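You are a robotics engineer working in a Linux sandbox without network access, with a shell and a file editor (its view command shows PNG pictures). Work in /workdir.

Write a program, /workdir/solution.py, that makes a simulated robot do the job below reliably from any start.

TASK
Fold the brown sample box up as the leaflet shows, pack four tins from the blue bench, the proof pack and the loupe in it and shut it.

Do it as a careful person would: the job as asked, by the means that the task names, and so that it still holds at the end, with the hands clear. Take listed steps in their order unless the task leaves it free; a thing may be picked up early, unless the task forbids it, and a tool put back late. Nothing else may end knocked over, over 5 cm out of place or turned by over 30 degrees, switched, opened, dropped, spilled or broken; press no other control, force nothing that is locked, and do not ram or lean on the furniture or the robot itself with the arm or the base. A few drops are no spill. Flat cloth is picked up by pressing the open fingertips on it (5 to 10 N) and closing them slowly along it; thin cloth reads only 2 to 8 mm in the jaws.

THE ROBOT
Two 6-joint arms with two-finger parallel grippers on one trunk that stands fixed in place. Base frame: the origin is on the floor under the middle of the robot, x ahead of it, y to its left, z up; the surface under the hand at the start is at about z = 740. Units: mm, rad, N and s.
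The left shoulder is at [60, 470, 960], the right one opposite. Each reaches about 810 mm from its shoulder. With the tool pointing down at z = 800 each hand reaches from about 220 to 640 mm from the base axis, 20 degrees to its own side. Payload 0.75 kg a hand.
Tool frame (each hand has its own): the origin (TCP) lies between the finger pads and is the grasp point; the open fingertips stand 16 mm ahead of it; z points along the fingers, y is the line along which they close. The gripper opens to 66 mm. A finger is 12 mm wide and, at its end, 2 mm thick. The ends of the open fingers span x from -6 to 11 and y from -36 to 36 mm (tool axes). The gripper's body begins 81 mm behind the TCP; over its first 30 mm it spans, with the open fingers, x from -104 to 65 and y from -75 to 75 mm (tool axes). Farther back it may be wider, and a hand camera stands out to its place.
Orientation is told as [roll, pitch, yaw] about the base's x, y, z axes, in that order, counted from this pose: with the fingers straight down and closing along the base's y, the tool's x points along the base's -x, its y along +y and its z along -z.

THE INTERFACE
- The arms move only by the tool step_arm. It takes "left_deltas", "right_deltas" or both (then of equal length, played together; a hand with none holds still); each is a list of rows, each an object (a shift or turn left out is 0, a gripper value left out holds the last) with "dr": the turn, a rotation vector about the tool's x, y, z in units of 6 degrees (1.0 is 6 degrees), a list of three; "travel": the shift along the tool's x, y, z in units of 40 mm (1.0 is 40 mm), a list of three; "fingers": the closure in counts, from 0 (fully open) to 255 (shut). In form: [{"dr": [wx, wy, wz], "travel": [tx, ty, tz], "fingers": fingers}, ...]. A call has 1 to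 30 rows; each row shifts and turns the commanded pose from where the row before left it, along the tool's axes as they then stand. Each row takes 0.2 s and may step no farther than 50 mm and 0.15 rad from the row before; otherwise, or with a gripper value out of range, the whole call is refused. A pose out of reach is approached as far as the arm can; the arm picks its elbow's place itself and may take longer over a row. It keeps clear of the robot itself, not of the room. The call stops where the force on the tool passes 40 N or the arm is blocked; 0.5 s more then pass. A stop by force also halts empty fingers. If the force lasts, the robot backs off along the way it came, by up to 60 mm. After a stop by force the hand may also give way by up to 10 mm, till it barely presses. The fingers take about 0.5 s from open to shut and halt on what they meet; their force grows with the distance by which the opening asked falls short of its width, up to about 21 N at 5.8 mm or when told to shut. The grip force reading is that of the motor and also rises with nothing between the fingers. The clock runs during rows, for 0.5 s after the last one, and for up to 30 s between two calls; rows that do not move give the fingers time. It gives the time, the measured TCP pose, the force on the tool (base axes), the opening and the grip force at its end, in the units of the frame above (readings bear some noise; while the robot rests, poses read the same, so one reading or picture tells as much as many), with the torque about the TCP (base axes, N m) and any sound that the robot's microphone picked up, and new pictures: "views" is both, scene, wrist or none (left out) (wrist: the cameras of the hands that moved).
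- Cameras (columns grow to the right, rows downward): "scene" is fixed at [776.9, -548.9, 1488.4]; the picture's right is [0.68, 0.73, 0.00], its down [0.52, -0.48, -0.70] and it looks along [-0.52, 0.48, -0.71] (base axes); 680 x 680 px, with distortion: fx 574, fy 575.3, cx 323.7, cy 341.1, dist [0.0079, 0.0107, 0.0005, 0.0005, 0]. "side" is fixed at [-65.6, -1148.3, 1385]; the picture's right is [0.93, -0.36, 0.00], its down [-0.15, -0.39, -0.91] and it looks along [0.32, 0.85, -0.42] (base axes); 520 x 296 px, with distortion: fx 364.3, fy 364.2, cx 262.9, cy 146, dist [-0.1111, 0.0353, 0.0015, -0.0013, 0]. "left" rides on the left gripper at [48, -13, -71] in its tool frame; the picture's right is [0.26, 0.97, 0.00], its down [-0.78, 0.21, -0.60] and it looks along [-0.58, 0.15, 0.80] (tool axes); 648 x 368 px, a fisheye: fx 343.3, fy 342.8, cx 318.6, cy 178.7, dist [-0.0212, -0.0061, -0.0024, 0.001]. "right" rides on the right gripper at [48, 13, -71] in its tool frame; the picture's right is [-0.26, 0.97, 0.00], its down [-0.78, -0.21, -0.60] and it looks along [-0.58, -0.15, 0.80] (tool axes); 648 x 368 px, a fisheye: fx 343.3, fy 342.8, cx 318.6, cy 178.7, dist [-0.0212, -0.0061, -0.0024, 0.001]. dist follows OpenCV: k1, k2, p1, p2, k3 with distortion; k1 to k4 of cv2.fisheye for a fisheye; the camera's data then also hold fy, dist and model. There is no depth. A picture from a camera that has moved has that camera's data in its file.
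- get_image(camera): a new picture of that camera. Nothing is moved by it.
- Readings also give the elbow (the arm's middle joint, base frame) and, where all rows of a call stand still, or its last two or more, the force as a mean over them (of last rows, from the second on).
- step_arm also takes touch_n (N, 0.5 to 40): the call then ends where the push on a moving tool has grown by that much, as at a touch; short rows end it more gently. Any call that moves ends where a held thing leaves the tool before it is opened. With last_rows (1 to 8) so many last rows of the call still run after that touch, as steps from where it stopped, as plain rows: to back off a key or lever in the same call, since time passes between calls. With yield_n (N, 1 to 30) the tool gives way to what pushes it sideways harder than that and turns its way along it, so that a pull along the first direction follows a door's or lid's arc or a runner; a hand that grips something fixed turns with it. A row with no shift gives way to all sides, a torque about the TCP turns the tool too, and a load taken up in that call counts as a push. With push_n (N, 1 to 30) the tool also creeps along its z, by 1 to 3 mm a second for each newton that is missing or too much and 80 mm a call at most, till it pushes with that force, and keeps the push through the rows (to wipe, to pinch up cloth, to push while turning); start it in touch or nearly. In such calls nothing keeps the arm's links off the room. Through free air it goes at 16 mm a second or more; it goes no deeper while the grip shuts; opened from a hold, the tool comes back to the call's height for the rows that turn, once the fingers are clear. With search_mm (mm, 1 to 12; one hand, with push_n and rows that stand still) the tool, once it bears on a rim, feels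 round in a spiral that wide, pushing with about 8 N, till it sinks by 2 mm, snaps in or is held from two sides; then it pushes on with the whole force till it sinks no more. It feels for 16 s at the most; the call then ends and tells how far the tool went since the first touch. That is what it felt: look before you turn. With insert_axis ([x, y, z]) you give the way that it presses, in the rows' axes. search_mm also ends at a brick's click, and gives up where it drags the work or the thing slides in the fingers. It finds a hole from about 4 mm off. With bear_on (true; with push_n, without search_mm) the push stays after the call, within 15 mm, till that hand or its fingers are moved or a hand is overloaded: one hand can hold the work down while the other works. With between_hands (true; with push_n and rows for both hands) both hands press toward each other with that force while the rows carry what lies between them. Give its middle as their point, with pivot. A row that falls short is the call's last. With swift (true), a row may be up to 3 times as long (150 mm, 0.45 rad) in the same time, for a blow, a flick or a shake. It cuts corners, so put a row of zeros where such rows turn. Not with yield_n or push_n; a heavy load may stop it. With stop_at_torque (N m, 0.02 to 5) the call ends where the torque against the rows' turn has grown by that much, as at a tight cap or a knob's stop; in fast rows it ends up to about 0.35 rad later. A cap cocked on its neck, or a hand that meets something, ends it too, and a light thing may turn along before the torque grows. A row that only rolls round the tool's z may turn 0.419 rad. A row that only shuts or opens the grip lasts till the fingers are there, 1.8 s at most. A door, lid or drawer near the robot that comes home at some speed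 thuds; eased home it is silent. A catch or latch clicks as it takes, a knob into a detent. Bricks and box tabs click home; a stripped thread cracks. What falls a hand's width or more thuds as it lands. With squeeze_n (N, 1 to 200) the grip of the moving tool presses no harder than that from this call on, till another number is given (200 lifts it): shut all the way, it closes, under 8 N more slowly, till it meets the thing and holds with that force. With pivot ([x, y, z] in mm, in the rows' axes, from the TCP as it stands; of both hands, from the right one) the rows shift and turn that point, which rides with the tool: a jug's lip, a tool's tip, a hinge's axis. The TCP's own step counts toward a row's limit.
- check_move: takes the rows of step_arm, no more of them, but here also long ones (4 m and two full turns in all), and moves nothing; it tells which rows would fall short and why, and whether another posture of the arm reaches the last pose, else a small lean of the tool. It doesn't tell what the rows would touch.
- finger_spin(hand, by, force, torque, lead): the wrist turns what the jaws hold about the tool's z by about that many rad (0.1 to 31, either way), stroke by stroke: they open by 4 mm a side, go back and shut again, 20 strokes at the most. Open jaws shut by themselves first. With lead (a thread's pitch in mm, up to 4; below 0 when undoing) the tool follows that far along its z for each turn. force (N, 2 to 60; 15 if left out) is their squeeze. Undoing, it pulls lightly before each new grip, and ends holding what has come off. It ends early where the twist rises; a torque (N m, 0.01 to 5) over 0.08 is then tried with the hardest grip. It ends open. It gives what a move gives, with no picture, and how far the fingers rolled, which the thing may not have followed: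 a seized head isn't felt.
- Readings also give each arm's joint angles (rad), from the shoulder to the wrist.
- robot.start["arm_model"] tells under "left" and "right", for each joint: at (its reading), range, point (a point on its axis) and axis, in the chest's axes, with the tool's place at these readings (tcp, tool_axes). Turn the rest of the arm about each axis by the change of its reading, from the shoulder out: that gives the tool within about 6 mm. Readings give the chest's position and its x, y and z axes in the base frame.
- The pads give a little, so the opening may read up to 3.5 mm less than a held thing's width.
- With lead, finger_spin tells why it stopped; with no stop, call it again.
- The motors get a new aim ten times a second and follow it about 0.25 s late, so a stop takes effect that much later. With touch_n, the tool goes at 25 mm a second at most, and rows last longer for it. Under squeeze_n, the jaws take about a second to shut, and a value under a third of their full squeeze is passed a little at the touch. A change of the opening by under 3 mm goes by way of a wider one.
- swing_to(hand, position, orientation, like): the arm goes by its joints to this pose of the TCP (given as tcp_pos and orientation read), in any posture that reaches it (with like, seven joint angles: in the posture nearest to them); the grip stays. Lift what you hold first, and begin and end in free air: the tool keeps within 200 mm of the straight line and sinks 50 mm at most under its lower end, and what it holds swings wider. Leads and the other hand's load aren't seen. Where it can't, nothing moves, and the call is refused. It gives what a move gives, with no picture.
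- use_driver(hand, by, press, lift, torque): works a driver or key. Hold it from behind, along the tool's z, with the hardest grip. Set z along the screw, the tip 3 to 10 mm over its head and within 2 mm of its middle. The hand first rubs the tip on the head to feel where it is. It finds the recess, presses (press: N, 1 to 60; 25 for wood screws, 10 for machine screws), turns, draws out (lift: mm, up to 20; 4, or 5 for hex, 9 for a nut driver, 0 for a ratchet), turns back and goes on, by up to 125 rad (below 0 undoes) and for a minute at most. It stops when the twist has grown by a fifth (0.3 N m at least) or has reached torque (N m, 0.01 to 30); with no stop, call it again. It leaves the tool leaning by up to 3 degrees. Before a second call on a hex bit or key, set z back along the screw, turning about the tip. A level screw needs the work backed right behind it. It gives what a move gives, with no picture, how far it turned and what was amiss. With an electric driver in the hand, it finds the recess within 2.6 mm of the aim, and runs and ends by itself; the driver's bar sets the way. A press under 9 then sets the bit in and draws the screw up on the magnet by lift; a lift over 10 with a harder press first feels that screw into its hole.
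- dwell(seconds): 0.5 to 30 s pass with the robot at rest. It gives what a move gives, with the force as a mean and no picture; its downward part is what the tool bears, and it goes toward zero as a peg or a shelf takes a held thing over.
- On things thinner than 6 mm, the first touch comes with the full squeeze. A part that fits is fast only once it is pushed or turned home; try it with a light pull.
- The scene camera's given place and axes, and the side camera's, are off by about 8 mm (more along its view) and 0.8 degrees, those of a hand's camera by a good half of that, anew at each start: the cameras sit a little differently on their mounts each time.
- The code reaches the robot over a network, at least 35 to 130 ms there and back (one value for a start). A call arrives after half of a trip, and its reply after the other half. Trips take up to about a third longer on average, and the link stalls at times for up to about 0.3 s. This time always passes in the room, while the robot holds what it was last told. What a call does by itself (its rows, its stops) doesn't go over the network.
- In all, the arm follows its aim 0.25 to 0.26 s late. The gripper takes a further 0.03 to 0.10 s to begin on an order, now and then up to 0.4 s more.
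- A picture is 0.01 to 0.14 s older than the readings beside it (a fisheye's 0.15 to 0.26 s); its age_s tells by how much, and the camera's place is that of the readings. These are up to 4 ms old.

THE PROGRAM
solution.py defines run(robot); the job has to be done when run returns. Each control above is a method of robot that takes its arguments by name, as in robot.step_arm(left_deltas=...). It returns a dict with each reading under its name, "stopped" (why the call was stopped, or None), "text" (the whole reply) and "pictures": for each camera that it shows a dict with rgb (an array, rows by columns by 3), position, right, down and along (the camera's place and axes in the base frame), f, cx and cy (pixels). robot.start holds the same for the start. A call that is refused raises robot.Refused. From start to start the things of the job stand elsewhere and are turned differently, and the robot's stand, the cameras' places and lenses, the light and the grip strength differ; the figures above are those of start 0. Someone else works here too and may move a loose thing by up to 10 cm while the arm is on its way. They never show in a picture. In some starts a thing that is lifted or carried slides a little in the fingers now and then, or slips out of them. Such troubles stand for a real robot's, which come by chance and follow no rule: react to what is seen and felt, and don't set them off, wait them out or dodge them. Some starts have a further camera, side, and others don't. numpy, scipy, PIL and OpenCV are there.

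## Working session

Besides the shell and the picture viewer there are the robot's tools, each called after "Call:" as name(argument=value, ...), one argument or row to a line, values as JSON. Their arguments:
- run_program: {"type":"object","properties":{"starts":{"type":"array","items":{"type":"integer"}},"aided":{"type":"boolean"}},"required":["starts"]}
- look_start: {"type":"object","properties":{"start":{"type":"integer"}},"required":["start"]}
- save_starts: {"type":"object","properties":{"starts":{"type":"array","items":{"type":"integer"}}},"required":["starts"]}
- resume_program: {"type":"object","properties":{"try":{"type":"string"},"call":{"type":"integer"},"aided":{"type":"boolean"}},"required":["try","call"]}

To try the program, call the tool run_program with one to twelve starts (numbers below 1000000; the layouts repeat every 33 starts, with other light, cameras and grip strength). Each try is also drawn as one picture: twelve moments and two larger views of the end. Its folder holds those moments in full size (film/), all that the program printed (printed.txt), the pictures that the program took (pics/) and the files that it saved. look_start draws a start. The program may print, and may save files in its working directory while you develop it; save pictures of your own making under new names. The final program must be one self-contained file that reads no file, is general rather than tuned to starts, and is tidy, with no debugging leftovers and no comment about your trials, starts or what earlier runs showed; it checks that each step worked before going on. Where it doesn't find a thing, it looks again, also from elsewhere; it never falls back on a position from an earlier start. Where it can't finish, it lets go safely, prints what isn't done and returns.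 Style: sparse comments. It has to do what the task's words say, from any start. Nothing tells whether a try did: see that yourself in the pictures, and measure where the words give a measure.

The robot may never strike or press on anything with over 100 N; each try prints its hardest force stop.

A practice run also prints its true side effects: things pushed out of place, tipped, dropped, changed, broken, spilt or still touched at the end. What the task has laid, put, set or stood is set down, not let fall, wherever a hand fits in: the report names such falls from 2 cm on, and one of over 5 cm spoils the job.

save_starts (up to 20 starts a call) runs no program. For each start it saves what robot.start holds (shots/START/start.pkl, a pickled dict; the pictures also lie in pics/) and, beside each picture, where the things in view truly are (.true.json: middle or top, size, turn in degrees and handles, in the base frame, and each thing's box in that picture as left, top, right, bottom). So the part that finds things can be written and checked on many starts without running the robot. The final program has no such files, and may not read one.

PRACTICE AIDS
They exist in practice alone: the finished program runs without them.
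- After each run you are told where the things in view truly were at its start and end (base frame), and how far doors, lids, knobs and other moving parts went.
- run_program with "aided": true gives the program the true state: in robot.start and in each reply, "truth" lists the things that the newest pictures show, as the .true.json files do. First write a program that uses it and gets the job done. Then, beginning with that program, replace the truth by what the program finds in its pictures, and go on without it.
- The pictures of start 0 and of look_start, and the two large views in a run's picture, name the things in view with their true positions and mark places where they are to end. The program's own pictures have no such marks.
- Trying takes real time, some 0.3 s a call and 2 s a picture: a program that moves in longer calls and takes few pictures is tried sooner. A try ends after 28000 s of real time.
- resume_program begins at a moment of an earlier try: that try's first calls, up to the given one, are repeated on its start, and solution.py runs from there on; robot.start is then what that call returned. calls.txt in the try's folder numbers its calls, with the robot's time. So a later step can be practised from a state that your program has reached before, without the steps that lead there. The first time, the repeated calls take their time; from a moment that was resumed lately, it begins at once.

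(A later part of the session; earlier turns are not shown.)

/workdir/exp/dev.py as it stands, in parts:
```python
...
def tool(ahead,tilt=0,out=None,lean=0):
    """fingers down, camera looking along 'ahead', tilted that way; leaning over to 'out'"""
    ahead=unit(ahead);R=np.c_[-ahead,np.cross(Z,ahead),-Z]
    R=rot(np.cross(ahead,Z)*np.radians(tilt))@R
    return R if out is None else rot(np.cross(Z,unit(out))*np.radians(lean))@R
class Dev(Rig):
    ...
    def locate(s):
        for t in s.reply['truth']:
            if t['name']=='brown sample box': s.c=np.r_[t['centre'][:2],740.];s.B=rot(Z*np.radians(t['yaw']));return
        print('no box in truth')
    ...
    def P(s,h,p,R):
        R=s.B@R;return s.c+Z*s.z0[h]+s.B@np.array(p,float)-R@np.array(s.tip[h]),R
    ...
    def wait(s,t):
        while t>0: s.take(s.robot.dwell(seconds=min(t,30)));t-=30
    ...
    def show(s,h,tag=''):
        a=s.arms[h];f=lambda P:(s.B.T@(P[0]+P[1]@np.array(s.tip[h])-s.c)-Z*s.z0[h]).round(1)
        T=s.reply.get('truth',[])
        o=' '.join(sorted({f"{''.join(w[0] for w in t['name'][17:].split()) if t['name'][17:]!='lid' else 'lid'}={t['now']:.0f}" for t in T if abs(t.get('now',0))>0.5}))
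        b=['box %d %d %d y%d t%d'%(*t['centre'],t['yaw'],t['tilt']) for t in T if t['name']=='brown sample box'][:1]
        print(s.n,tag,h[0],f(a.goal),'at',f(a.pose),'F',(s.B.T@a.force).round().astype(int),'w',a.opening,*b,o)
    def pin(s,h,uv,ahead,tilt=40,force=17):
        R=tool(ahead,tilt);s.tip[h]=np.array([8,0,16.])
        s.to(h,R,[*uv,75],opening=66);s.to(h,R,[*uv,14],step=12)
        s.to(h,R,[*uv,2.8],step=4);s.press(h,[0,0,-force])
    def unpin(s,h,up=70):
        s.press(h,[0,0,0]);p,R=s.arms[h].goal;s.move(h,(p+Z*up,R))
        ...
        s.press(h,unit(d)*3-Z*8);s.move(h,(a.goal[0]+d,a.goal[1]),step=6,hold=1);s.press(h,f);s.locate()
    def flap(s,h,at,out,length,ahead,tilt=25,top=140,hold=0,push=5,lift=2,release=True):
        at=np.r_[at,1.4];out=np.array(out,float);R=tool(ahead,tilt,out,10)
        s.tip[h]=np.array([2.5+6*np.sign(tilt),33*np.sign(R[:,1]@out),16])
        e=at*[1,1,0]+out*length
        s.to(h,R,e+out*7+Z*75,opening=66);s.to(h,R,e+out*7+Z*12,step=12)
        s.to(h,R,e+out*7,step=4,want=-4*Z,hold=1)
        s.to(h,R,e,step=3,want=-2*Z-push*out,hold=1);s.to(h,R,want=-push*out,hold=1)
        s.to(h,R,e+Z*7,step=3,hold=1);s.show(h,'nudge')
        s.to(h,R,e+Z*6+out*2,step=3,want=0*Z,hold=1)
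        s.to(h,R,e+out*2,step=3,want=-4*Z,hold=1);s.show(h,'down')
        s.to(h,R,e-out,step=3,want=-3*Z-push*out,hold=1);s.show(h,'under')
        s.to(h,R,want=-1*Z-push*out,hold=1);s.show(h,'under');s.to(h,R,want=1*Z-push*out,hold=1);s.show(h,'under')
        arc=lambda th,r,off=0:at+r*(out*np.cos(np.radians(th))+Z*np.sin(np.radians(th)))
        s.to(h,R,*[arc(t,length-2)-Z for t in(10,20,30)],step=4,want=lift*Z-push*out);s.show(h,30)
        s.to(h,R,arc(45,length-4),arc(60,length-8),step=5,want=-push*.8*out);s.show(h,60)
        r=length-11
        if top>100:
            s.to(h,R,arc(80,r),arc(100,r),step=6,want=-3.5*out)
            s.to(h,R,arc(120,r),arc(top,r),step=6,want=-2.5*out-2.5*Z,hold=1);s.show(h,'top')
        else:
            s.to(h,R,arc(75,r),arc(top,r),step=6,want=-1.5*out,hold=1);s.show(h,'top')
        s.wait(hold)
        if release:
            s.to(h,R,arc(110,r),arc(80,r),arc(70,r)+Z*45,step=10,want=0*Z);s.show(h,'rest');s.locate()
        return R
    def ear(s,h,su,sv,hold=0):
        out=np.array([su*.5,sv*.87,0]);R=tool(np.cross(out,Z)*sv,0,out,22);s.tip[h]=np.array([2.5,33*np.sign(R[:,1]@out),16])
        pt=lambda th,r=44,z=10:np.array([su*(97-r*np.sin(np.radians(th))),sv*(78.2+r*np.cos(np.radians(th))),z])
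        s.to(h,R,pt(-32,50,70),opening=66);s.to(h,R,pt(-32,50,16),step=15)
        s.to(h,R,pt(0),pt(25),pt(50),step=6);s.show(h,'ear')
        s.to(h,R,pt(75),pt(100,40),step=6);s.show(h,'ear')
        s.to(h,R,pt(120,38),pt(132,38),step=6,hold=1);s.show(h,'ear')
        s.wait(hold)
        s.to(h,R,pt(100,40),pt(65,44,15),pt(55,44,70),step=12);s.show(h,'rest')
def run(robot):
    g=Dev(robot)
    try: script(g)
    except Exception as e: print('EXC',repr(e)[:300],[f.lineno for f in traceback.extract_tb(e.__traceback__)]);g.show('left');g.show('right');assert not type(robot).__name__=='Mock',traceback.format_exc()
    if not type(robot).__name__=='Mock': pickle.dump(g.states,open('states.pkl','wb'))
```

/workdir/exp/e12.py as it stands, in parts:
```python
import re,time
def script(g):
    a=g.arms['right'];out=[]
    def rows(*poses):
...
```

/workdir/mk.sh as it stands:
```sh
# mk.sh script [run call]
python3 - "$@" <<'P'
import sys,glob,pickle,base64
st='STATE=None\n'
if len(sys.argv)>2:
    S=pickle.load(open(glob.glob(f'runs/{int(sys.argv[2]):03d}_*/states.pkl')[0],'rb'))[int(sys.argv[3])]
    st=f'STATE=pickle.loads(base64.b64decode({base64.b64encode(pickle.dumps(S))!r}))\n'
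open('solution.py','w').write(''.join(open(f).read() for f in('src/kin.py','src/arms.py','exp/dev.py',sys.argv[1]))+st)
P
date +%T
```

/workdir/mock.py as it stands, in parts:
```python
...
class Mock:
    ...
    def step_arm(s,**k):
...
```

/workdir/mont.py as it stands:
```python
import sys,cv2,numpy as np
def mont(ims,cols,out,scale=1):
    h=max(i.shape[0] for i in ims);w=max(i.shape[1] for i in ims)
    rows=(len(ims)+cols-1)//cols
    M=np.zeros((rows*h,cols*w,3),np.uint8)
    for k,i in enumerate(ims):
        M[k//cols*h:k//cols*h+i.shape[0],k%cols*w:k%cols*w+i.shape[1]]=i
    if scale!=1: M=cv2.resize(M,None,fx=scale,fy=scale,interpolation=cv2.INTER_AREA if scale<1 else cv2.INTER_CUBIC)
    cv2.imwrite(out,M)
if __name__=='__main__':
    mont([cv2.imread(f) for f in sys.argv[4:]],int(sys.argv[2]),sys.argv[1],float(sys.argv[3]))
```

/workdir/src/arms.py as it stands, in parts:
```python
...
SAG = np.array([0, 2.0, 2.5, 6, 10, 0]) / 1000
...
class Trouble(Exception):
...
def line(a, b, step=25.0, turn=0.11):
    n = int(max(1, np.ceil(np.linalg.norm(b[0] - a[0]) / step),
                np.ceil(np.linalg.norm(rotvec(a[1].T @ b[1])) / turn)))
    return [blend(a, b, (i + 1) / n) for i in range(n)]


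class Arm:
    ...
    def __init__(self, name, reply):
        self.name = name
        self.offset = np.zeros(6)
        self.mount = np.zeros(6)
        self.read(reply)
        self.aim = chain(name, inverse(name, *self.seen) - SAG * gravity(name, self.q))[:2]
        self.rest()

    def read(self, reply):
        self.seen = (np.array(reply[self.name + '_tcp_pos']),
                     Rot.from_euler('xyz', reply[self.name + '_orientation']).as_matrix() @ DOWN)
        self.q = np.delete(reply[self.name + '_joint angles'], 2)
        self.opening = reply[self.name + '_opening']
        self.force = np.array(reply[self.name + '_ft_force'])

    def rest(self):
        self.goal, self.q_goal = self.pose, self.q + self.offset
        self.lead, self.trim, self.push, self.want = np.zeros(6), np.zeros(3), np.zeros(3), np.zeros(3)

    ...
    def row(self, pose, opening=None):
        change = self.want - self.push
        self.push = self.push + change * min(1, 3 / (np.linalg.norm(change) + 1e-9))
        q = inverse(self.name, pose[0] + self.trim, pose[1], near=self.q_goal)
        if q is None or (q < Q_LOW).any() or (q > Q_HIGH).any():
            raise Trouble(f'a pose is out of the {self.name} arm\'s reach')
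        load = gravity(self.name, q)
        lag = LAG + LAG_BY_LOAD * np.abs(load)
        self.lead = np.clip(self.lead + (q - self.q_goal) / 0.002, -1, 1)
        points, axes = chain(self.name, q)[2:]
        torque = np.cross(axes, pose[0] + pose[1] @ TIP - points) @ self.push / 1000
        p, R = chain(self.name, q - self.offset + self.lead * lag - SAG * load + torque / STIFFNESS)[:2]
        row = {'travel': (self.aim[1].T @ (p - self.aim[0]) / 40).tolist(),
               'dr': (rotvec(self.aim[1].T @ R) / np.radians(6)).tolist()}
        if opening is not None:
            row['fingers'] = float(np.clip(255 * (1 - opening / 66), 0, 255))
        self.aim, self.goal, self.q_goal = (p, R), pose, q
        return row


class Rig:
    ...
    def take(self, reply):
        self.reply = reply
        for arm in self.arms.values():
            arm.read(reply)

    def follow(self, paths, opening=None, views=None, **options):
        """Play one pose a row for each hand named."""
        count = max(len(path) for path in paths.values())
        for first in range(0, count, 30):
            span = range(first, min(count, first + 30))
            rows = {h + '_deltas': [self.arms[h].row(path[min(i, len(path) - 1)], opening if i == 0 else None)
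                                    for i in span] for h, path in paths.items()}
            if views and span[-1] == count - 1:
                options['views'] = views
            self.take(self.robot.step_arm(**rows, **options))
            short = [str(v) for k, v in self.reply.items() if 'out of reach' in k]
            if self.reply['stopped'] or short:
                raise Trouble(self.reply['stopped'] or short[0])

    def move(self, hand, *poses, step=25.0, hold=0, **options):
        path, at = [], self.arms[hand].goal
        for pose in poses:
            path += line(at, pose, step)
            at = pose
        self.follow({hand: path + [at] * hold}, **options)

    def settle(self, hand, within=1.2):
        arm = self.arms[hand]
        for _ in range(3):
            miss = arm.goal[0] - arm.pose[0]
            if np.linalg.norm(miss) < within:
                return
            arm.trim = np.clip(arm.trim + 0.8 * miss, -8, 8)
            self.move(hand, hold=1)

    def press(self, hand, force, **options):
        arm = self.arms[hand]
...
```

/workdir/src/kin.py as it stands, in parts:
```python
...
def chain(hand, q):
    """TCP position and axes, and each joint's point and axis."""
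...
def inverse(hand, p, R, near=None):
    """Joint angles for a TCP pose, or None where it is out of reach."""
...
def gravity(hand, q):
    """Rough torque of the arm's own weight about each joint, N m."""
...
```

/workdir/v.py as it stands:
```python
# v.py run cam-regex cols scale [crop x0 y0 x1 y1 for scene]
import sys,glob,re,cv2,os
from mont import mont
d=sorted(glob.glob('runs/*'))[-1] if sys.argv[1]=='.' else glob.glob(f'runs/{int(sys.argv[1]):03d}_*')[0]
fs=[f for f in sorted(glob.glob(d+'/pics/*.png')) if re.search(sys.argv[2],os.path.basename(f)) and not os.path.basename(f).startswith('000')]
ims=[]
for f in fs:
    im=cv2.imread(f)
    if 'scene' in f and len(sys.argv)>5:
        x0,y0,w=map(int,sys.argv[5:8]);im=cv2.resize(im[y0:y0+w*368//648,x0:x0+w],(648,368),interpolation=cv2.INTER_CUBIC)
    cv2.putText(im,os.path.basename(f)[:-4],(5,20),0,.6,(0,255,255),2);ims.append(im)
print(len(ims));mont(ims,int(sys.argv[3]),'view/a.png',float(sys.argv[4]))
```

View /workdir/view/a.png

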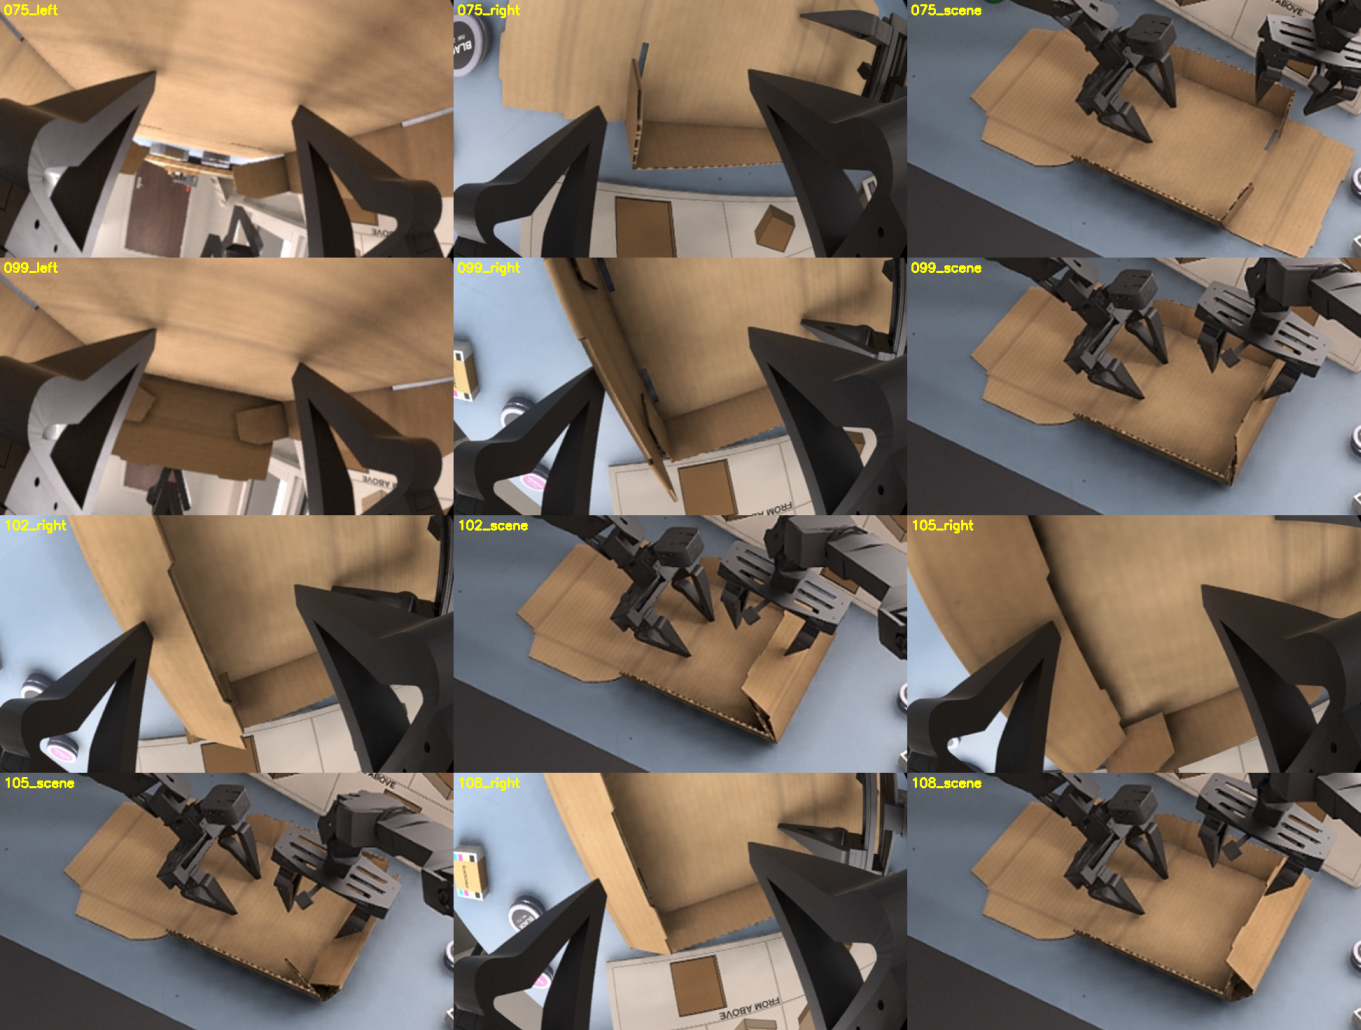

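```bash
cd /workdir
cat > exp/e13.py <<'E'
def jaw(g,h,keys,u=0,side=1,step=5,hold=0,want=None,ahead=X,**k):
    """keys: (v,z,lean to +v,opening) of the fingertip on the 'side' of v"""
    a=g.arms[h];path=[];ws=[];at=a.goal;w0=a.asked
    if want is not None: a.want=g.B@np.array(want,float)
    for v,z,lean,w in keys:
        R=tool(ahead,0,Y,lean);g.tip[h]=np.array([2.5,side*w/2*np.sign(R[1,1]),16])
        to=g.P(h,[u,v,z],R);seg=line(at,to,step,.08)
        path+=seg;ws+=list(np.linspace(w0,w,len(seg)+1)[1:]);at,w0=to,w
    g.follow({h:path+[at]*hold},opening=ws+[w0]*hold,**k)
def script(g):
    h='right';g.locate();g.arms[h].asked=66
    jaw(g,h,[(-85,60,-5,40),(-85,42,0,10)],side=-1,hold=1);g.show(h)
    pt=lambda th,r=40:(-81.5-r*np.cos(np.radians(th))+1.4*np.sin(np.radians(th)),1.4+r*np.sin(np.radians(th))+1.4*np.cos(np.radians(th)))
    for th,l in((70,10),(45,20),(15,30)):
        jaw(g,h,[(*pt(th),l,10)],want=[0,-3*np.sin(np.radians(th)),-3*np.cos(np.radians(th))],views='both' if th==15 else None);g.show(h,th)
    g.wait(8)
    jaw(g,h,[(*pt(45),10,10)],want=[0,0,0]);g.show(h)
    jaw(g,h,[(-95,70,5,30),(-95,105,0,30)],step=10);g.show(h,'rest')
    jaw(g,h,[(-125,105,-15,66),(-125,70,-15,66)],step=12);g.show(h)
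    for key in((-85,72,-15,66),(-56,63,-15,66),(-49,44,-15,66),(-49,42,-10,37),(-54,30,-5,31),(-62,22,0,22),(-72,18,0,11)):
        jaw(g,h,[key],views='both' if key[3] in(37,) else None);g.show(h)
    g.move(h,opening=0,hold=3,views='both');g.show(h)
    g.move(h,opening=40,hold=3);g.show(h)
    jaw(g,h,[(-50,90,0,66)],step=15,views='both');g.show(h)
E
python3 - <<'E'
s=open('src/arms.py').read()
s=s.replace("""        if opening is not None:
            row['fingers']""","""        if opening is not None and abs(opening - self.asked) > 3.2:
            self.asked = opening
            row['fingers']""")
s=s.replace("        self.read(reply)\n        self.aim","        self.read(reply)\n        self.asked = self.opening\n        self.aim")
s=s.replace("opening if i == 0 else None)","openings[i])").replace("""        for first in range(0, count, 30):""","""        openings = opening if isinstance(opening, list) else [opening] * count
        for first in range(0, count, 30):""")
open('src/arms.py','w').write(s)
E
sh mk.sh exp/e13.py 22 75
```

```text
22:31:39
```

Call:
resume_program(
  try="022_start24",
  call=75,
  aided=true,
)

```text
start 24: the program ran to its end; ended at 172 s after 4 calls; force stops 0; side effects: ink box is still touched; ink box front is still touched; ink box inner is still touched; picture: runs/023_start24/film.png
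truly, at the start (base frame, mm): brown sample box middle [358.0, -62.0, 741.0], turned -2.0 degrees; tin middle [462.0, -279.0, 749.0], turned -76.0 degrees; brown sample box inside top [358.0, -60.0, 743.0], turned -2.0 degrees; tin middle [549.0, -331.0, 749.0], turned 8.0 degrees; tin middle [270.0, 390.0, 749.0], turned 169.0 degrees; tin middle [610.0, 250.0, 749.0], turned -110.0 degrees; proof pack middle [386.0, -320.0, 749.0], turned 150.0 degrees; loupe middle [537.0, 337.0, 749.0], turned 175.0 degrees; brown sample box inner wall middle [353.0, -217.0, 741.0], turned to 0.0 degrees (shut 90.0, open 0.0); brown sample box wall top middle [354.0, -192.0, 741.0], turned to -0.0 degrees (shut 90.0, open 0.0); brown sample box front wall middle [355.0, -166.0, 741.0], turned to -0.0 degrees (shut 90.0, open 0.0); brown sample box lid middle [363.0, 141.0, 741.0], turned to 0.0 degrees (shut 90.0, open 0.0); brown sample box left lid wing middle [254.0, 147.0, 741.0], turned to 0.0 degrees (shut 90.0, open 0.0); brown sample box back wall middle [360.0, 42.0, 741.0], turned to -0.0 degrees (shut 90.0, open 0.0); brown sample box right front ear middle [474.0, -172.0, 741.0], turned to -0.0 degrees (shut 90.0, open 0.0); brown sample box left back ear middle [242.0, 45.0, 741.0], turned to 0.0 degrees (shut 90.0, open 0.0)
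truly, at the end (base frame, mm): brown sample box middle [423.0, -72.0, 741.0], turned 0.0 degrees; tin middle [462.0, -280.0, 749.0], turned -76.0 degrees; brown sample box inside top [423.0, -70.0, 743.0], turned 0.0 degrees; tin middle [549.0, -331.0, 749.0], turned 8.0 degrees; tin middle [270.0, 390.0, 749.0], turned 169.0 degrees; tin middle [610.0, 250.0, 749.0], turned -110.0 degrees; proof pack middle [386.0, -320.0, 749.0], turned 150.0 degrees; loupe middle [537.0, 337.0, 749.0], turned 175.0 degrees; brown sample box inner wall middle [423.0, -188.0, 778.0], turned to 8.9 degrees (shut 90.0, open 0.0); brown sample box wall top middle [423.0, -197.0, 754.0], turned to 89.5 degrees (shut 90.0, open 0.0); brown sample box front wall middle [423.0, -176.0, 746.0], turned to 11.6 degrees (shut 90.0, open 0.0); brown sample box back wall middle [423.0, 33.0, 742.0], turned to 0.2 degrees (shut 90.0, open 0.0); brown sample box right front ear middle [501.0, -154.0, 772.0], turned to 81.7 degrees (shut 90.0, open 0.0); brown sample box left front ear middle [344.0, -156.0, 773.0], turned to 78.8 degrees (shut 90.0, open 0.0); brown sample box right back ear middle [528.0, 32.0, 762.0], turned to -0.6 degrees (shut 90.0, open 0.0); brown sample box left back ear middle [318.0, 32.0, 762.0], turned to -1.3 degrees (shut 90.0, open 0.0)
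truly, parts that move: brown sample box inner wall turns from 90 (shut) to 0 (open) degrees: 0 at the start, 0 to 13 on the way, 8.9 at the end; brown sample box wall top turns from 90 (shut) to 0 (open) degrees: -0 at the start, -0 to 89.5 on the way, 89.5 at the end; brown sample box front wall turns from 90 (shut) to 0 (open) degrees: -0 at the start, -0 to 88.3 on the way, 11.6 at the end; brown sample box lid turns from 90 (shut) to 0 (open) degrees: 0 at the start, -0.2 to 0 on the way, -0.2 at the end; brown sample box left lid wing turns from 90 (shut) to 0 (open) degrees: 0 at the start, 0 to 0 on the way, 0 at the end; brown sample box back wall turns from 90 (shut) to 0 (open) degrees: -0 at the start, -0 to 0.8 on the way, 0.2 at the end; brown sample box right front ear turns from 90 (shut) to 0 (open) degrees: -0 at the start, -0 to 88.9 on the way, 81.7 at the end; brown sample box left back ear turns from 90 (shut) to 0 (open) degrees: 0 at the start, -1.3 to 0 on the way, -1.3 at the end
76  r [  0. -85.  42.] at [  1.2 -83.6  41. ] F [-6 -6  3] w 9.9 box 423 -71 741 y0 t0 fw=88 iw=1 lbe=-1 lfe=89 rbe=-1 rfe=89 wt=1
77 70 r [  0.  -93.9  39.5] at [  1.4 -95.8  36.5] F [-7 -2  1] w 11.2 box 423 -71 742 y0 t1 bw=1 fw=65 iw=11 lbe=-1 lfe=79 rbe=-1 rfe=82 wt=14
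78 45 r [   0.  -108.8   30.7] at [   1.2 -107.    28.5] F [-5 -2  3] w 11.6 box 423 -72 741 y0 t0 bw=1 fw=46 iw=13 lbe=-1 lfe=79 rbe=-1 rfe=82 wt=44
EXC Trouble('stopped in row 4 (right hand): the held thing left the tool; the commanded pose is now the measured one') [293, 310, 304, 186]
79  l [-0.8 69.   2.8] at [ 0.4 68.3  1.3] F [ 5 -4 -2] w 66.0 box 423 -72 741 y0 t0 fw=12 iw=9 lbe=-1 lfe=79 rbe=-1 rfe=82 wt=90
79  r [   0.  -119.8   13.1] at [   0.3 -120.7   11.2] F [7 9 0] w 9.9 box 423 -72 741 y0 t0 fw=12 iw=9 lbe=-1 lfe=79 rbe=-1 rfe=82 wt=90
```

```bash
cd /workdir; python3 v.py . 'right|scene' 4 0.55 220 320 240
```

```text
4
```

View /workdir/view/a.png

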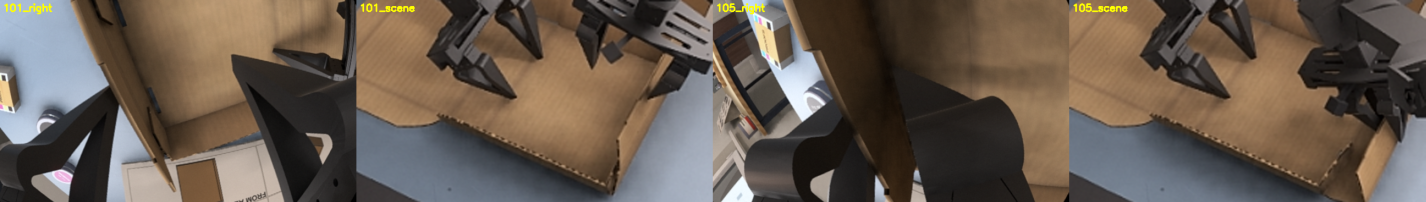

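```bash
cd /workdir && python3 - <<'E'
s=open('src/arms.py').read()
a=s.index("        count = max(len");b=s.index("    def move(")
s=s[:a]+'''        count = max(len(path) for path in paths.values())
        openings = opening if isinstance(opening, list) else [opening] * count
        first = 0
        while first < count:
            span = range(first, min(count, first + 30))
            rows = {}
            for hand, arm in self.arms.items():
                if hand in paths:
                    rows[hand + '_deltas'] = [arm.row(paths[hand][min(i, len(paths[hand]) - 1)], openings[i])
                                              for i in span]
                elif arm.stale or not np.allclose(arm.push, arm.want):
                    rows[hand + '_deltas'] = [arm.row(arm.goal) for _ in span]
            if views and span[-1] == count - 1:
                rows['views'] = views
            self.take(self.robot.step_arm(**rows, **options))
            stop = self.reply['stopped']
            short = [str(v) for k, v in self.reply.items() if 'out of reach' in k]
            if stop:
                for arm in self.arms.values():
                    arm.aim, arm.push, arm.stale = arm.seen, np.zeros(3), True
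            if stop and 'left the tool' in stop:
                print('(left the tool)')
                first = min(first + int(re.search(r'row (\\d+)', stop)[1]), count - 1)
            elif stop or short:
                raise Trouble(stop or short[0])
            else:
                first += len(span)

'''+s[b:]
s=s.replace("self.aim, self.goal, self.q_goal = (p, R), pose, q","self.aim, self.goal, self.q_goal, self.stale = (p, R), pose, q, False").replace("        self.asked = self.opening\n","        self.asked, self.stale = self.opening, False\n")
open('src/arms.py','w').write(s)
s=open('src/kin.py').read()
open('src/kin.py','w').write('import re\n\n'+s)
E
sh mk.sh exp/e13.py 22 75
```

```text
22:33:46
```

Call:
resume_program(
  try="022_start24",
  call=75,
  aided=true,
)

```text
start 24: the program ran to its end; ended at 204 s after 19 calls; force stops 0; side effects: ink box is still touched; picture: runs/024_start24/film.png
truly, at the start (base frame, mm): brown sample box middle [358.0, -62.0, 741.0], turned -2.0 degrees; tin middle [462.0, -279.0, 749.0], turned -76.0 degrees; brown sample box inside top [358.0, -60.0, 743.0], turned -2.0 degrees; tin middle [549.0, -331.0, 749.0], turned 8.0 degrees; tin middle [270.0, 390.0, 749.0], turned 169.0 degrees; tin middle [610.0, 250.0, 749.0], turned -110.0 degrees; proof pack middle [386.0, -320.0, 749.0], turned 150.0 degrees; loupe middle [537.0, 337.0, 749.0], turned 175.0 degrees; brown sample box inner wall middle [353.0, -217.0, 741.0], turned to 0.0 degrees (shut 90.0, open 0.0); brown sample box wall top middle [354.0, -192.0, 741.0], turned to -0.0 degrees (shut 90.0, open 0.0); brown sample box front wall middle [355.0, -166.0, 741.0], turned to -0.0 degrees (shut 90.0, open 0.0);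 brown sample box lid middle [363.0, 141.0, 741.0], turned to 0.0 degrees (shut 90.0, open 0.0); brown sample box left lid wing middle [254.0, 147.0, 741.0], turned to 0.0 degrees (shut 90.0, open 0.0); brown sample box back wall middle [360.0, 42.0, 741.0], turned to -0.0 degrees (shut 90.0, open 0.0); brown sample box right front ear middle [474.0, -172.0, 741.0], turned to -0.0 degrees (shut 90.0, open 0.0); brown sample box left back ear middle [242.0, 45.0, 741.0], turned to 0.0 degrees (shut 90.0, open 0.0)
truly, at the end (base frame, mm): brown sample box middle [425.0, -69.0, 741.0], turned 1.0 degrees; tin middle [462.0, -280.0, 749.0], turned -76.0 degrees; brown sample box inside top [425.0, -68.0, 743.0], turned 1.0 degrees; tin middle [549.0, -331.0, 749.0], turned 8.0 degrees; tin middle [270.0, 390.0, 749.0], turned 169.0 degrees; tin middle [610.0, 250.0, 749.0], turned -110.0 degrees; proof pack middle [386.0, -320.0, 749.0], turned 150.0 degrees; loupe middle [537.0, 337.0, 749.0], turned 175.0 degrees; brown sample box back wall middle [424.0, 35.0, 742.0], turned to 0.3 degrees (shut 90.0, open 0.0); brown sample box inner wall middle [426.0, -173.0, 804.0], turned to 1.2 degrees (shut 90.0, open 0.0); brown sample box wall top middle [426.0, -179.0, 780.0], turned to 51.5 degrees (shut 90.0, open 0.0); brown sample box front wall middle [426.0, -165.0, 759.0], turned to 50.2 degrees (shut 90.0, open 0.0); brown sample box right back ear middle [524.0, 35.0, 763.0], turned to -0.6 degrees (shut 90.0, open 0.0); brown sample box left back ear middle [322.0, 33.0, 763.0], turned to -1.2 degrees (shut 90.0, open 0.0); brown sample box right front ear middle [498.0, -151.0, 769.0], turned to 81.8 degrees (shut 90.0, open 0.0); brown sample box left front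 ear middle [352.0, -154.0, 769.0], turned to 78.8 degrees (shut 90.0, open 0.0)
truly, parts that move: brown sample box inner wall turns from 90 (shut) to 0 (open) degrees: 0 at the start, -0.8 to 13.2 on the way, 1.2 at the end; brown sample box wall top turns from 90 (shut) to 0 (open) degrees: -0 at the start, -0 to 90.4 on the way, 51.5 at the end; brown sample box front wall turns from 90 (shut) to 0 (open) degrees: -0 at the start, -0 to 91.8 on the way, 50.2 at the end; brown sample box lid turns from 90 (shut) to 0 (open) degrees: 0 at the start, -0.1 to 0 on the way, -0.1 at the end; brown sample box left lid wing turns from 90 (shut) to 0 (open) degrees: 0 at the start, 0 to 0 on the way, 0 at the end; brown sample box back wall turns from 90 (shut) to 0 (open) degrees: -0 at the start, -0 to 1 on the way, 0.3 at the end; brown sample box right front ear turns from 90 (shut) to 0 (open) degrees: -0 at the start, -0 to 120.5 on the way, 81.8 at the end; brown sample box left back ear turns from 90 (shut) to 0 (open) degrees: 0 at the start, -1.3 to 0 on the way, -1.2 at the end
76  r [  0. -85.  42.] at [  1.  -82.9  41.3] F [-5 -5  4] w 9.9 box 423 -71 741 y0 t0 fw=89 iw=1 lbe=-1 lfe=89 rbe=-1 rfe=89 wt=1
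77 70 r [  0.  -93.9  39.5] at [  1.5 -95.6  36.5] F [-6 -2  1] w 11.2 box 423 -71 742 y0 t1 bw=1 fw=64 iw=12 lbe=-1 lfe=79 rbe=-1 rfe=82 wt=14
78 45 r [   0.  -108.8   30.7] at [   0.8 -106.5   28.5] F [-5 -1  3] w 11.6 box 423 -72 741 y0 t0 bw=1 fw=46 iw=13 lbe=-1 lfe=79 rbe=-1 rfe=82 wt=44
(left the tool)
80 15 r [   0.  -119.8   13.1] at [   0.9 -120.5   11.2] F [-2  0  1] w 9.9 box 423 -72 741 y0 t0 fw=11 iw=9 lbe=-1 lfe=79 rbe=-1 rfe=82 wt=90
82  r [   0.  -108.8   30.7] at [   4.2 -105.6   40.4] F [11  8 -4] w 9.5 box 424 -70 741 y0 t0 fw=40 iw=2 lbe=-1 lfe=79 rbe=-1 rfe=82 wt=53
83 rest r [  0. -95. 105.] at [  2.5 -91.2 113.8] F [11 10 -4] w 30.6 box 424 -70 741 y0 t0 fw=37 iw=2 lbe=-1 rbe=-1 rfe=82 wt=51
84  r [   0. -125.   70.] at [   3.7 -121.5   78.7] F [2 0 4] w 66.0 box 424 -70 741 y0 t0 fw=37 iw=2 lbe=-1 lfe=79 rbe=-1 rfe=82 wt=51
85  r [  0. -85.  72.] at [  4.4 -84.7  79.9] F [-9 -6  1] w 66.0 box 424 -70 741 y0 t0 fw=56 iw=2 lbe=-1 lfe=79 rbe=-1 rfe=82 wt=60
86  r [  0. -56.  63.] at [  4.5 -55.2  72.1] F [-9 -8  4] w 66.0 box 424 -70 741 y0 t0 fw=75 iw=3 lbe=-1 lfe=96 rbe=-1 rfe=95 wt=67
87  r [  0. -49.  44.] at [  4.5 -41.7  58.9] F [-8 -5  8] w 66.0 box 424 -70 741 y0 t0 fw=83 iw=6 lbe=-1 lfe=114 rbe=-1 rfe=112 wt=76
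88  r [  0. -49.  42.] at [  5.3 -47.2  52.5] F [-10  -9   4] w 38.1 box 424 -70 741 y0 t0 fw=85 iw=6 lbe=-1 lfe=117 rbe=-1 rfe=116 wt=81
89  r [  0. -54.  30.] at [  5.7 -47.   49.6] F [-10 -10  15] w 31.6 box 424 -70 741 y0 t0 fw=92 iw=7 lbe=-1 lfe=121 rbe=-1 rfe=120 wt=78
90  r [  0. -62.  22.] at [  7.3 -51.6  48.8] F [-12 -11  21] w 22.4 box 424 -70 741 y1 t0 fw=92 iw=7 lbe=-1 lfe=121 rbe=-1 rfe=120 wt=79
91  r [  0. -72.  18.] at [  7.5 -56.3  48.5] F [ 1  4 26] w 12.2 box 424 -70 741 y1 t0 fw=92 lbe=-1 lfe=119 rbe=-1 rfe=120 wt=86
92  r [  0. -72.  18.] at [  8.6 -60.5  47.4] F [-2  0 26] w 0.0 box 425 -69 741 y1 t0 fw=92 iw=-1 lbe=-1 lfe=120 rbe=-1 rfe=120 wt=90
93  r [  0. -72.  18.] at [ 10.  -61.4  48.9] F [4 2 3] w 39.8 box 425 -69 741 y1 t0 fw=91 iw=6 lbe=-1 lfe=104 rbe=-1 rfe=109 wt=81
94  r [  0. -50.  90.] at [  3.8 -48.3  99.2] F [ 2  1 -7] w 66.0 box 425 -69 741 y1 t0 fw=50 iw=1 lbe=-1 lfe=79 rbe=-1 rfe=82 wt=52
```

```bash
cd /workdir; python3 v.py . 'right|scene' 4 0.55 220 320 240
```

```text
12
```

View /workdir/view/a.png

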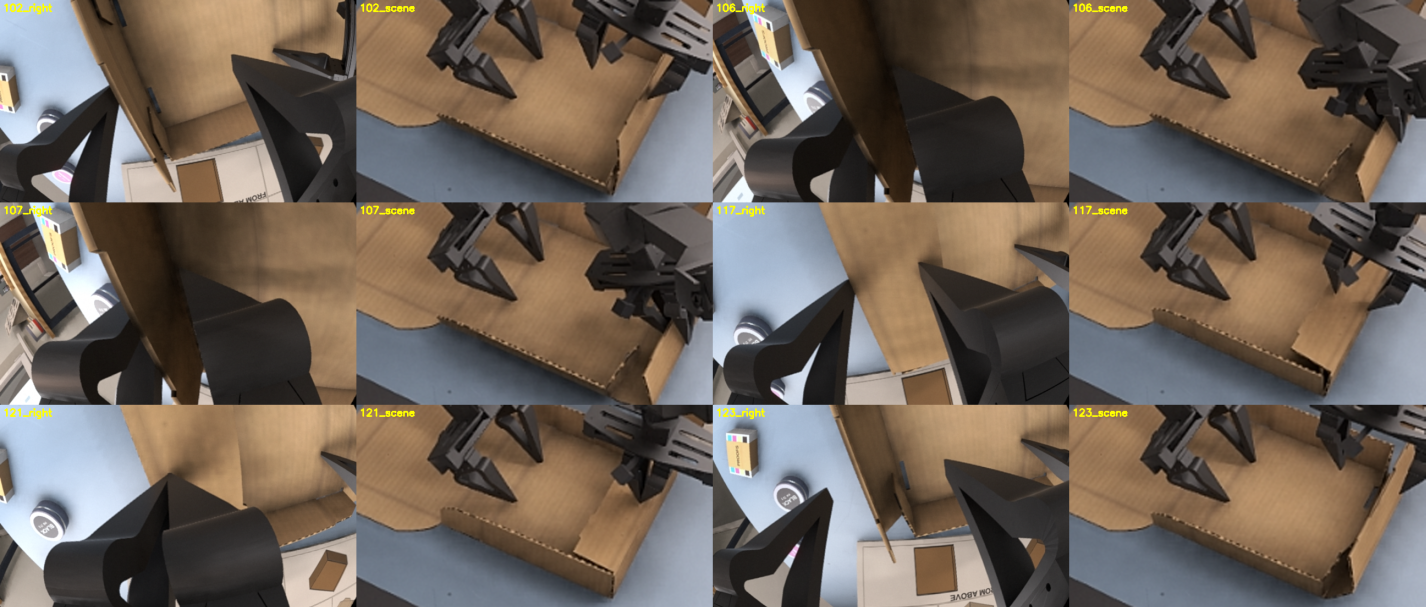

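```bash
cd /workdir
python3 - <<'E'
s=open('src/arms.py').read()
s=s.replace("""        self.aim = chain(name, inverse(name, *self.seen) - SAG * gravity(name, self.q))[:2]
        self.rest()
""","""        self.halted()
        self.rest()

    def halted(self):
        q = inverse(self.name, *self.seen, near=self.q)
        self.aim = chain(self.name, q - SAG * gravity(self.name, q))[:2]
        self.push, self.stale = np.zeros(3), True
""").replace("arm.aim, arm.push, arm.stale = arm.seen, np.zeros(3), True","arm.halted()").replace("self.asked, self.stale = self.opening, False","self.asked = self.opening")
open('src/arms.py','w').write(s)
s=open('exp/dev.py').read()
s=s.replace(";s.show(h,'down')","").replace(";s.show(h,'under')","").replace(";s.show(h,30)","").replace(";s.show(h,'nudge')","")
s=s.replace("""want=-2.5*out-2.5*Z,hold=1);s.show(h,'top')""","""want=-2.5*out-2.5*Z,hold=1);s.show(h,'top')
            for f in hard: s.to(h,R,want=-(.4*out+.92*Z)*f,hold=4);s.show(h,f)""").replace("release=True):","release=True,hard=()):").replace("r=length-11","r=length-9")
a=s.index("        s.to(h,R,pt(0),pt(25)");b=s.index("def run(")
s=s[:a]+"""        s.to(h,R,pt(0),pt(25),pt(50),pt(75),pt(top,42),step=6,hold=1);s.show(h,'ear')
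        s.wait(hold)
        s.to(h,R,pt(80,44),pt(50,48,15),pt(45,48,70),step=12);s.show(h,'rest')
"""+s[b:]
s=s.replace("def ear(s,h,su,sv,hold=0)","def ear(s,h,su,sv,top=108,hold=0)").replace("abs(t.get('now',0))>0.5","abs(t.get('now',0))>1.9")
e=open('exp/e13.py').read()
s=s.replace("def run(",e[:e.index("def script")]+"def run(")
open('exp/dev.py','w').write(s)
E
cat > exp/e13.py <<'E'
def script(g):
    h='right';g.locate()
    g.flap('right',[96.3,-30],[1,0,0],44.3,[0,1,0],hold=12,top=146,hard=(10,16))
    g.flap('right',[-96.3,-30],[-1,0,0],44.3,[0,1,0],hold=12,top=146,hard=(10,))
    g.ear('right',-1,-1);g.ear('right',1,-1);g.locate()
    g.unpin('left',30);g.pin('left',[0,68],[0,-1,0],45)
    R=g.flap(h,[-10,-81.5],[0,-1,0],93.3,[1,0,0],tilt=0,top=88,push=4,lift=1,release=False);g.locate()
    jaw(g,h,[(-85,60,-5,40),(-85,42,0,10)],side=-1,hold=1,views='both');g.show(h)
    pt=lambda th,r=40:(-81.5-r*np.cos(np.radians(th))+1.4*np.sin(np.radians(th)),1.4+r*np.sin(np.radians(th))+1.4*np.cos(np.radians(th)))
    jaw(g,h,[(*pt(th),l,10) for th,l in((70,10),(45,20),(15,30))],want=[0,-2,-2]);g.show(h)
    g.wait(5)
    jaw(g,h,[(*pt(45),10,10)],want=[0,0,0]);g.show(h)
    jaw(g,h,[(-95,70,5,30),(-95,105,0,30)],step=10);g.show(h,'rest')
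    jaw(g,h,[(-125,105,-15,66),(-125,70,-15,66)],step=12);g.show(h)
    for key in((-85,76,-15,66),(-56,70,-15,66),(-47,58,-15,66),(-46,46,-15,66),(-47,42,-10,37),(-54,30,-5,31),(-62,22,0,22),(-72,18,0,11)):
        jaw(g,h,[key],views='both' if key[3] in(37,) else None);g.show(h)
    g.move(h,opening=0,hold=3,views='both');g.show(h)
    g.move(h,opening=40,hold=3);g.show(h)
    jaw(g,h,[(-50,90,0,66)],step=15,views='both');g.show(h)
E
sh mk.sh exp/e13.py 20 8
```

```text
22:36:09
```

Call:
resume_program(
  try="020_start24",
  call=8,
  aided=true,
)

```text
start 24: the program ran to its end; ended at 183 s after 82 calls; force stops 0; side effects: ink box is still touched; picture: runs/025_start24/film.png
truly, at the start (base frame, mm): brown sample box middle [358.0, -62.0, 741.0], turned -2.0 degrees; tin middle [462.0, -279.0, 749.0], turned -76.0 degrees; brown sample box inside top [358.0, -60.0, 743.0], turned -2.0 degrees; tin middle [549.0, -331.0, 749.0], turned 8.0 degrees; tin middle [270.0, 390.0, 749.0], turned 169.0 degrees; tin middle [610.0, 250.0, 749.0], turned -110.0 degrees; proof pack middle [386.0, -320.0, 749.0], turned 150.0 degrees; loupe middle [537.0, 337.0, 749.0], turned 175.0 degrees; brown sample box inner wall middle [353.0, -217.0, 741.0], turned to 0.0 degrees (shut 90.0, open 0.0); brown sample box wall top middle [354.0, -192.0, 741.0], turned to -0.0 degrees (shut 90.0, open 0.0); brown sample box front wall middle [355.0, -166.0, 741.0], turned to -0.0 degrees (shut 90.0, open 0.0); brown sample box lid middle [363.0, 141.0, 741.0], turned to 0.0 degrees (shut 90.0, open 0.0); brown sample box left lid wing middle [254.0, 147.0, 741.0], turned to 0.0 degrees (shut 90.0, open 0.0); brown sample box back wall middle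 [360.0, 42.0, 741.0], turned to -0.0 degrees (shut 90.0, open 0.0); brown sample box right front ear middle [474.0, -172.0, 741.0], turned to -0.0 degrees (shut 90.0, open 0.0); brown sample box left back ear middle [242.0, 45.0, 741.0], turned to 0.0 degrees (shut 90.0, open 0.0)
truly, at the end (base frame, mm): brown sample box middle [418.0, -73.0, 741.0], turned -1.0 degrees; tin middle [462.0, -280.0, 749.0], turned -76.0 degrees; brown sample box inside top [418.0, -72.0, 743.0], turned -1.0 degrees; tin middle [549.0, -331.0, 749.0], turned 8.0 degrees; tin middle [270.0, 390.0, 749.0], turned 169.0 degrees; tin middle [610.0, 250.0, 749.0], turned -110.0 degrees; proof pack middle [386.0, -320.0, 749.0], turned 150.0 degrees; loupe middle [537.0, 337.0, 749.0], turned 175.0 degrees; brown sample box back wall middle [421.0, 31.0, 742.0], turned to 0.5 degrees (shut 90.0, open 0.0); brown sample box inner wall middle [416.0, -169.0, 797.0], turned to 31.4 degrees (shut 90.0, open 0.0); brown sample box wall top middle [416.0, -185.0, 778.0], turned to 55.2 degrees (shut 90.0, open 0.0); brown sample box front wall middle [416.0, -171.0, 758.0], turned to 46.6 degrees (shut 90.0, open 0.0); brown sample box left back ear middle [321.0, 32.0, 764.0], turned to -0.4 degrees (shut 90.0, open 0.0); brown sample box right front ear middle [486.0, -157.0, 766.0], turned to 83.1 degrees (shut 90.0, open 0.0); brown sample box left front ear middle [345.0, -155.0, 767.0], turned to 80.2 degrees (shut 90.0, open 0.0); brown sample box right back ear middle [525.0, 27.0, 763.0], turned to -14.8 degrees (shut 90.0, open 0.0)
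truly, parts that move: brown sample box inner wall turns from 90 (shut) to 0 (open) degrees: 0 at the start, 0 to 61.3 on the way, 31.4 at the end; brown sample box wall top turns from 90 (shut) to 0 (open) degrees: -0 at the start, -0.1 to 98 on the way, 55.2 at the end; brown sample box front wall turns from 90 (shut) to 0 (open) degrees: -0 at the start, -0 to 89.4 on the way, 46.6 at the end; brown sample box lid turns from 90 (shut) to 0 (open) degrees: 0 at the start, -0.5 to 0 on the way, -0.5 at the end; brown sample box left lid wing turns from 90 (shut) to 0 (open) degrees: 0 at the start, 0 to 0 on the way, 0 at the end; brown sample box back wall turns from 90 (shut) to 0 (open) degrees: -0 at the start, -0 to 0.5 on the way, 0.5 at the end; brown sample box right front ear turns from 90 (shut) to 0 (open) degrees: -0 at the start, -32.5 to 109.7 on the way, 83.1 at the end; brown sample box left back ear turns from 90 (shut) to 0 (open) degrees: 0 at the start, -14.9 to 1.2 on the way, -0.4 at the end
416 -72 741 y-2 t0 rbe=-15 rfe=110 rs=89
53 rest r [  63.1 -112.1   70. ] at [  62.2 -112.6   67.1] F [ 1  1 -8] w 66.0 box 416 -72 741 y-2 t0 rbe=-15 rfe=55 rs=83
72 60 r [ -10.  -124.2   75.3] at [ -11.5 -119.9   74.1] F [-7 -9  1] w 66.0 box 418 -73 741 y-1 t0 fw=54 iw=10 lfe=73 rbe=-15 rfe=75 wt=12
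73 top r [-10.  -84.4  85.6] at [-11.4 -83.9  83.2] F [ -9 -11   2] w 66.0 box 418 -73 741 y-1 t0 fw=82 iw=7 lfe=86 rbe=-15 rfe=87 wt=9
74  r [ -0. -85.  42.] at [  0.7 -85.1  41.6] F [-7 -9  3] w 10.5 box 418 -73 741 y-1 t0 fw=86 lfe=88 rbe=-15 rfe=88 wt=2
75  r [  -0.  -119.8   13.1] at [  -0.4 -122.4   11.9] F [-8 -7  7] w 9.5 box 418 -73 741 y-1 t0 fw=12 iw=9 lfe=56 rbe=-15 rfe=55 wt=86
77  r [  -0.  -108.8   30.7] at [  -0.6 -110.7   28.9] F [11  9 -5] w 9.2 box 418 -73 741 y-1 t0 fw=35 iw=2 lfe=59 rbe=-15 rfe=62 wt=56
78 rest r [ -0. -95. 105.] at [ -1.3 -94.6 103.5] F [10  9 -4] w 30.3 box 418 -73 741 y-1 t0 fw=35 rbe=-15 rfe=62 wt=49
79  r [  -0. -125.   70.] at [  -1.7 -126.4   68.5] F [1 0 4] w 66.0 box 418 -73 741 y-1 t0 fw=35 lfe=59 rbe=-15 rfe=62 wt=49
80  r [ -0. -85.  76.] at [  1.1 -89.5  73.2] F [-9 -8  2] w 66.0 box 418 -73 741 y-1 t0 fw=56 iw=2 lfe=73 rbe=-15 rfe=76 wt=62
81  r [  0. -56.  70.] at [  1.3 -60.8  67.5] F [-8 -8  3] w 65.6 box 418 -73 741 y-1 t0 fw=77 iw=4 lfe=96 rbe=-15 rfe=94 wt=67
82  r [  0. -47.  58.] at [  1.4 -47.2  58.7] F [-3 -4  7] w 66.0 box 418 -73 741 y-1 t0 fw=88 iw=6 lfe=111 rbe=-15 rfe=107 wt=70
83  r [ -0. -46.  46.] at [  1.7 -44.7  47.7] F [-2 -1  7] w 66.0 box 418 -73 741 y-1 t0 fw=88 iw=8 lfe=98 rbe=-15 rfe=94 wt=85
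84  r [ -0. -47.  42.] at [  2.  -50.5  42.5] F [-10 -11   8] w 37.4 box 418 -73 741 y-1 t0 fw=82 iw=13 lfe=89 rbe=-15 rfe=89 wt=94
85  r [ -0. -54.  30.] at [  2.4 -52.8  33.5] F [-8 -7  8] w 33.7 box 418 -73 741 y-1 t0 fw=85 iw=34 lfe=89 rbe=-15 rfe=89 wt=88
86  r [  0. -62.  22.] at [  3.1 -60.4  27.8] F [-7 -8 11] w 22.4 box 418 -73 741 y-1 t0 fw=89 iw=46 lfe=90 rbe=-15 rfe=90 wt=98
87  r [ -0. -72.  18.] at [  3.1 -68.5  26.8] F [ 2  3 18] w 16.3 box 418 -73 741 y-1 t0 fw=89 iw=61 lfe=90 rbe=-15 rfe=90 wt=97
88  r [ -0. -72.  18.] at [  3.2 -68.6  26.8] F [ 2  3 17] w 16.0 box 418 -73 741 y-1 t0 fw=89 iw=61 lfe=90 rbe=-15 rfe=90 wt=97
89  r [ -0. -72.  18.] at [  2.7 -67.9  27.1] F [-3 -2  1] w 40.1 box 418 -73 741 y-1 t0 fw=87 iw=46 lfe=89 rbe=-15 rfe=89 wt=90
90  r [ -0. -50.  90.] at [ -1.1 -50.2  87. ] F [ 1  2 -6] w 66.0 box 418 -73 741 y-1 t0 fw=47 iw=31 lfe=80 rbe=-15 rfe=83 wt=55
```

```bash
cd /workdir; python3 v.py . 'right|scene' 4 0.55 220 320 240
```

```text
8
```

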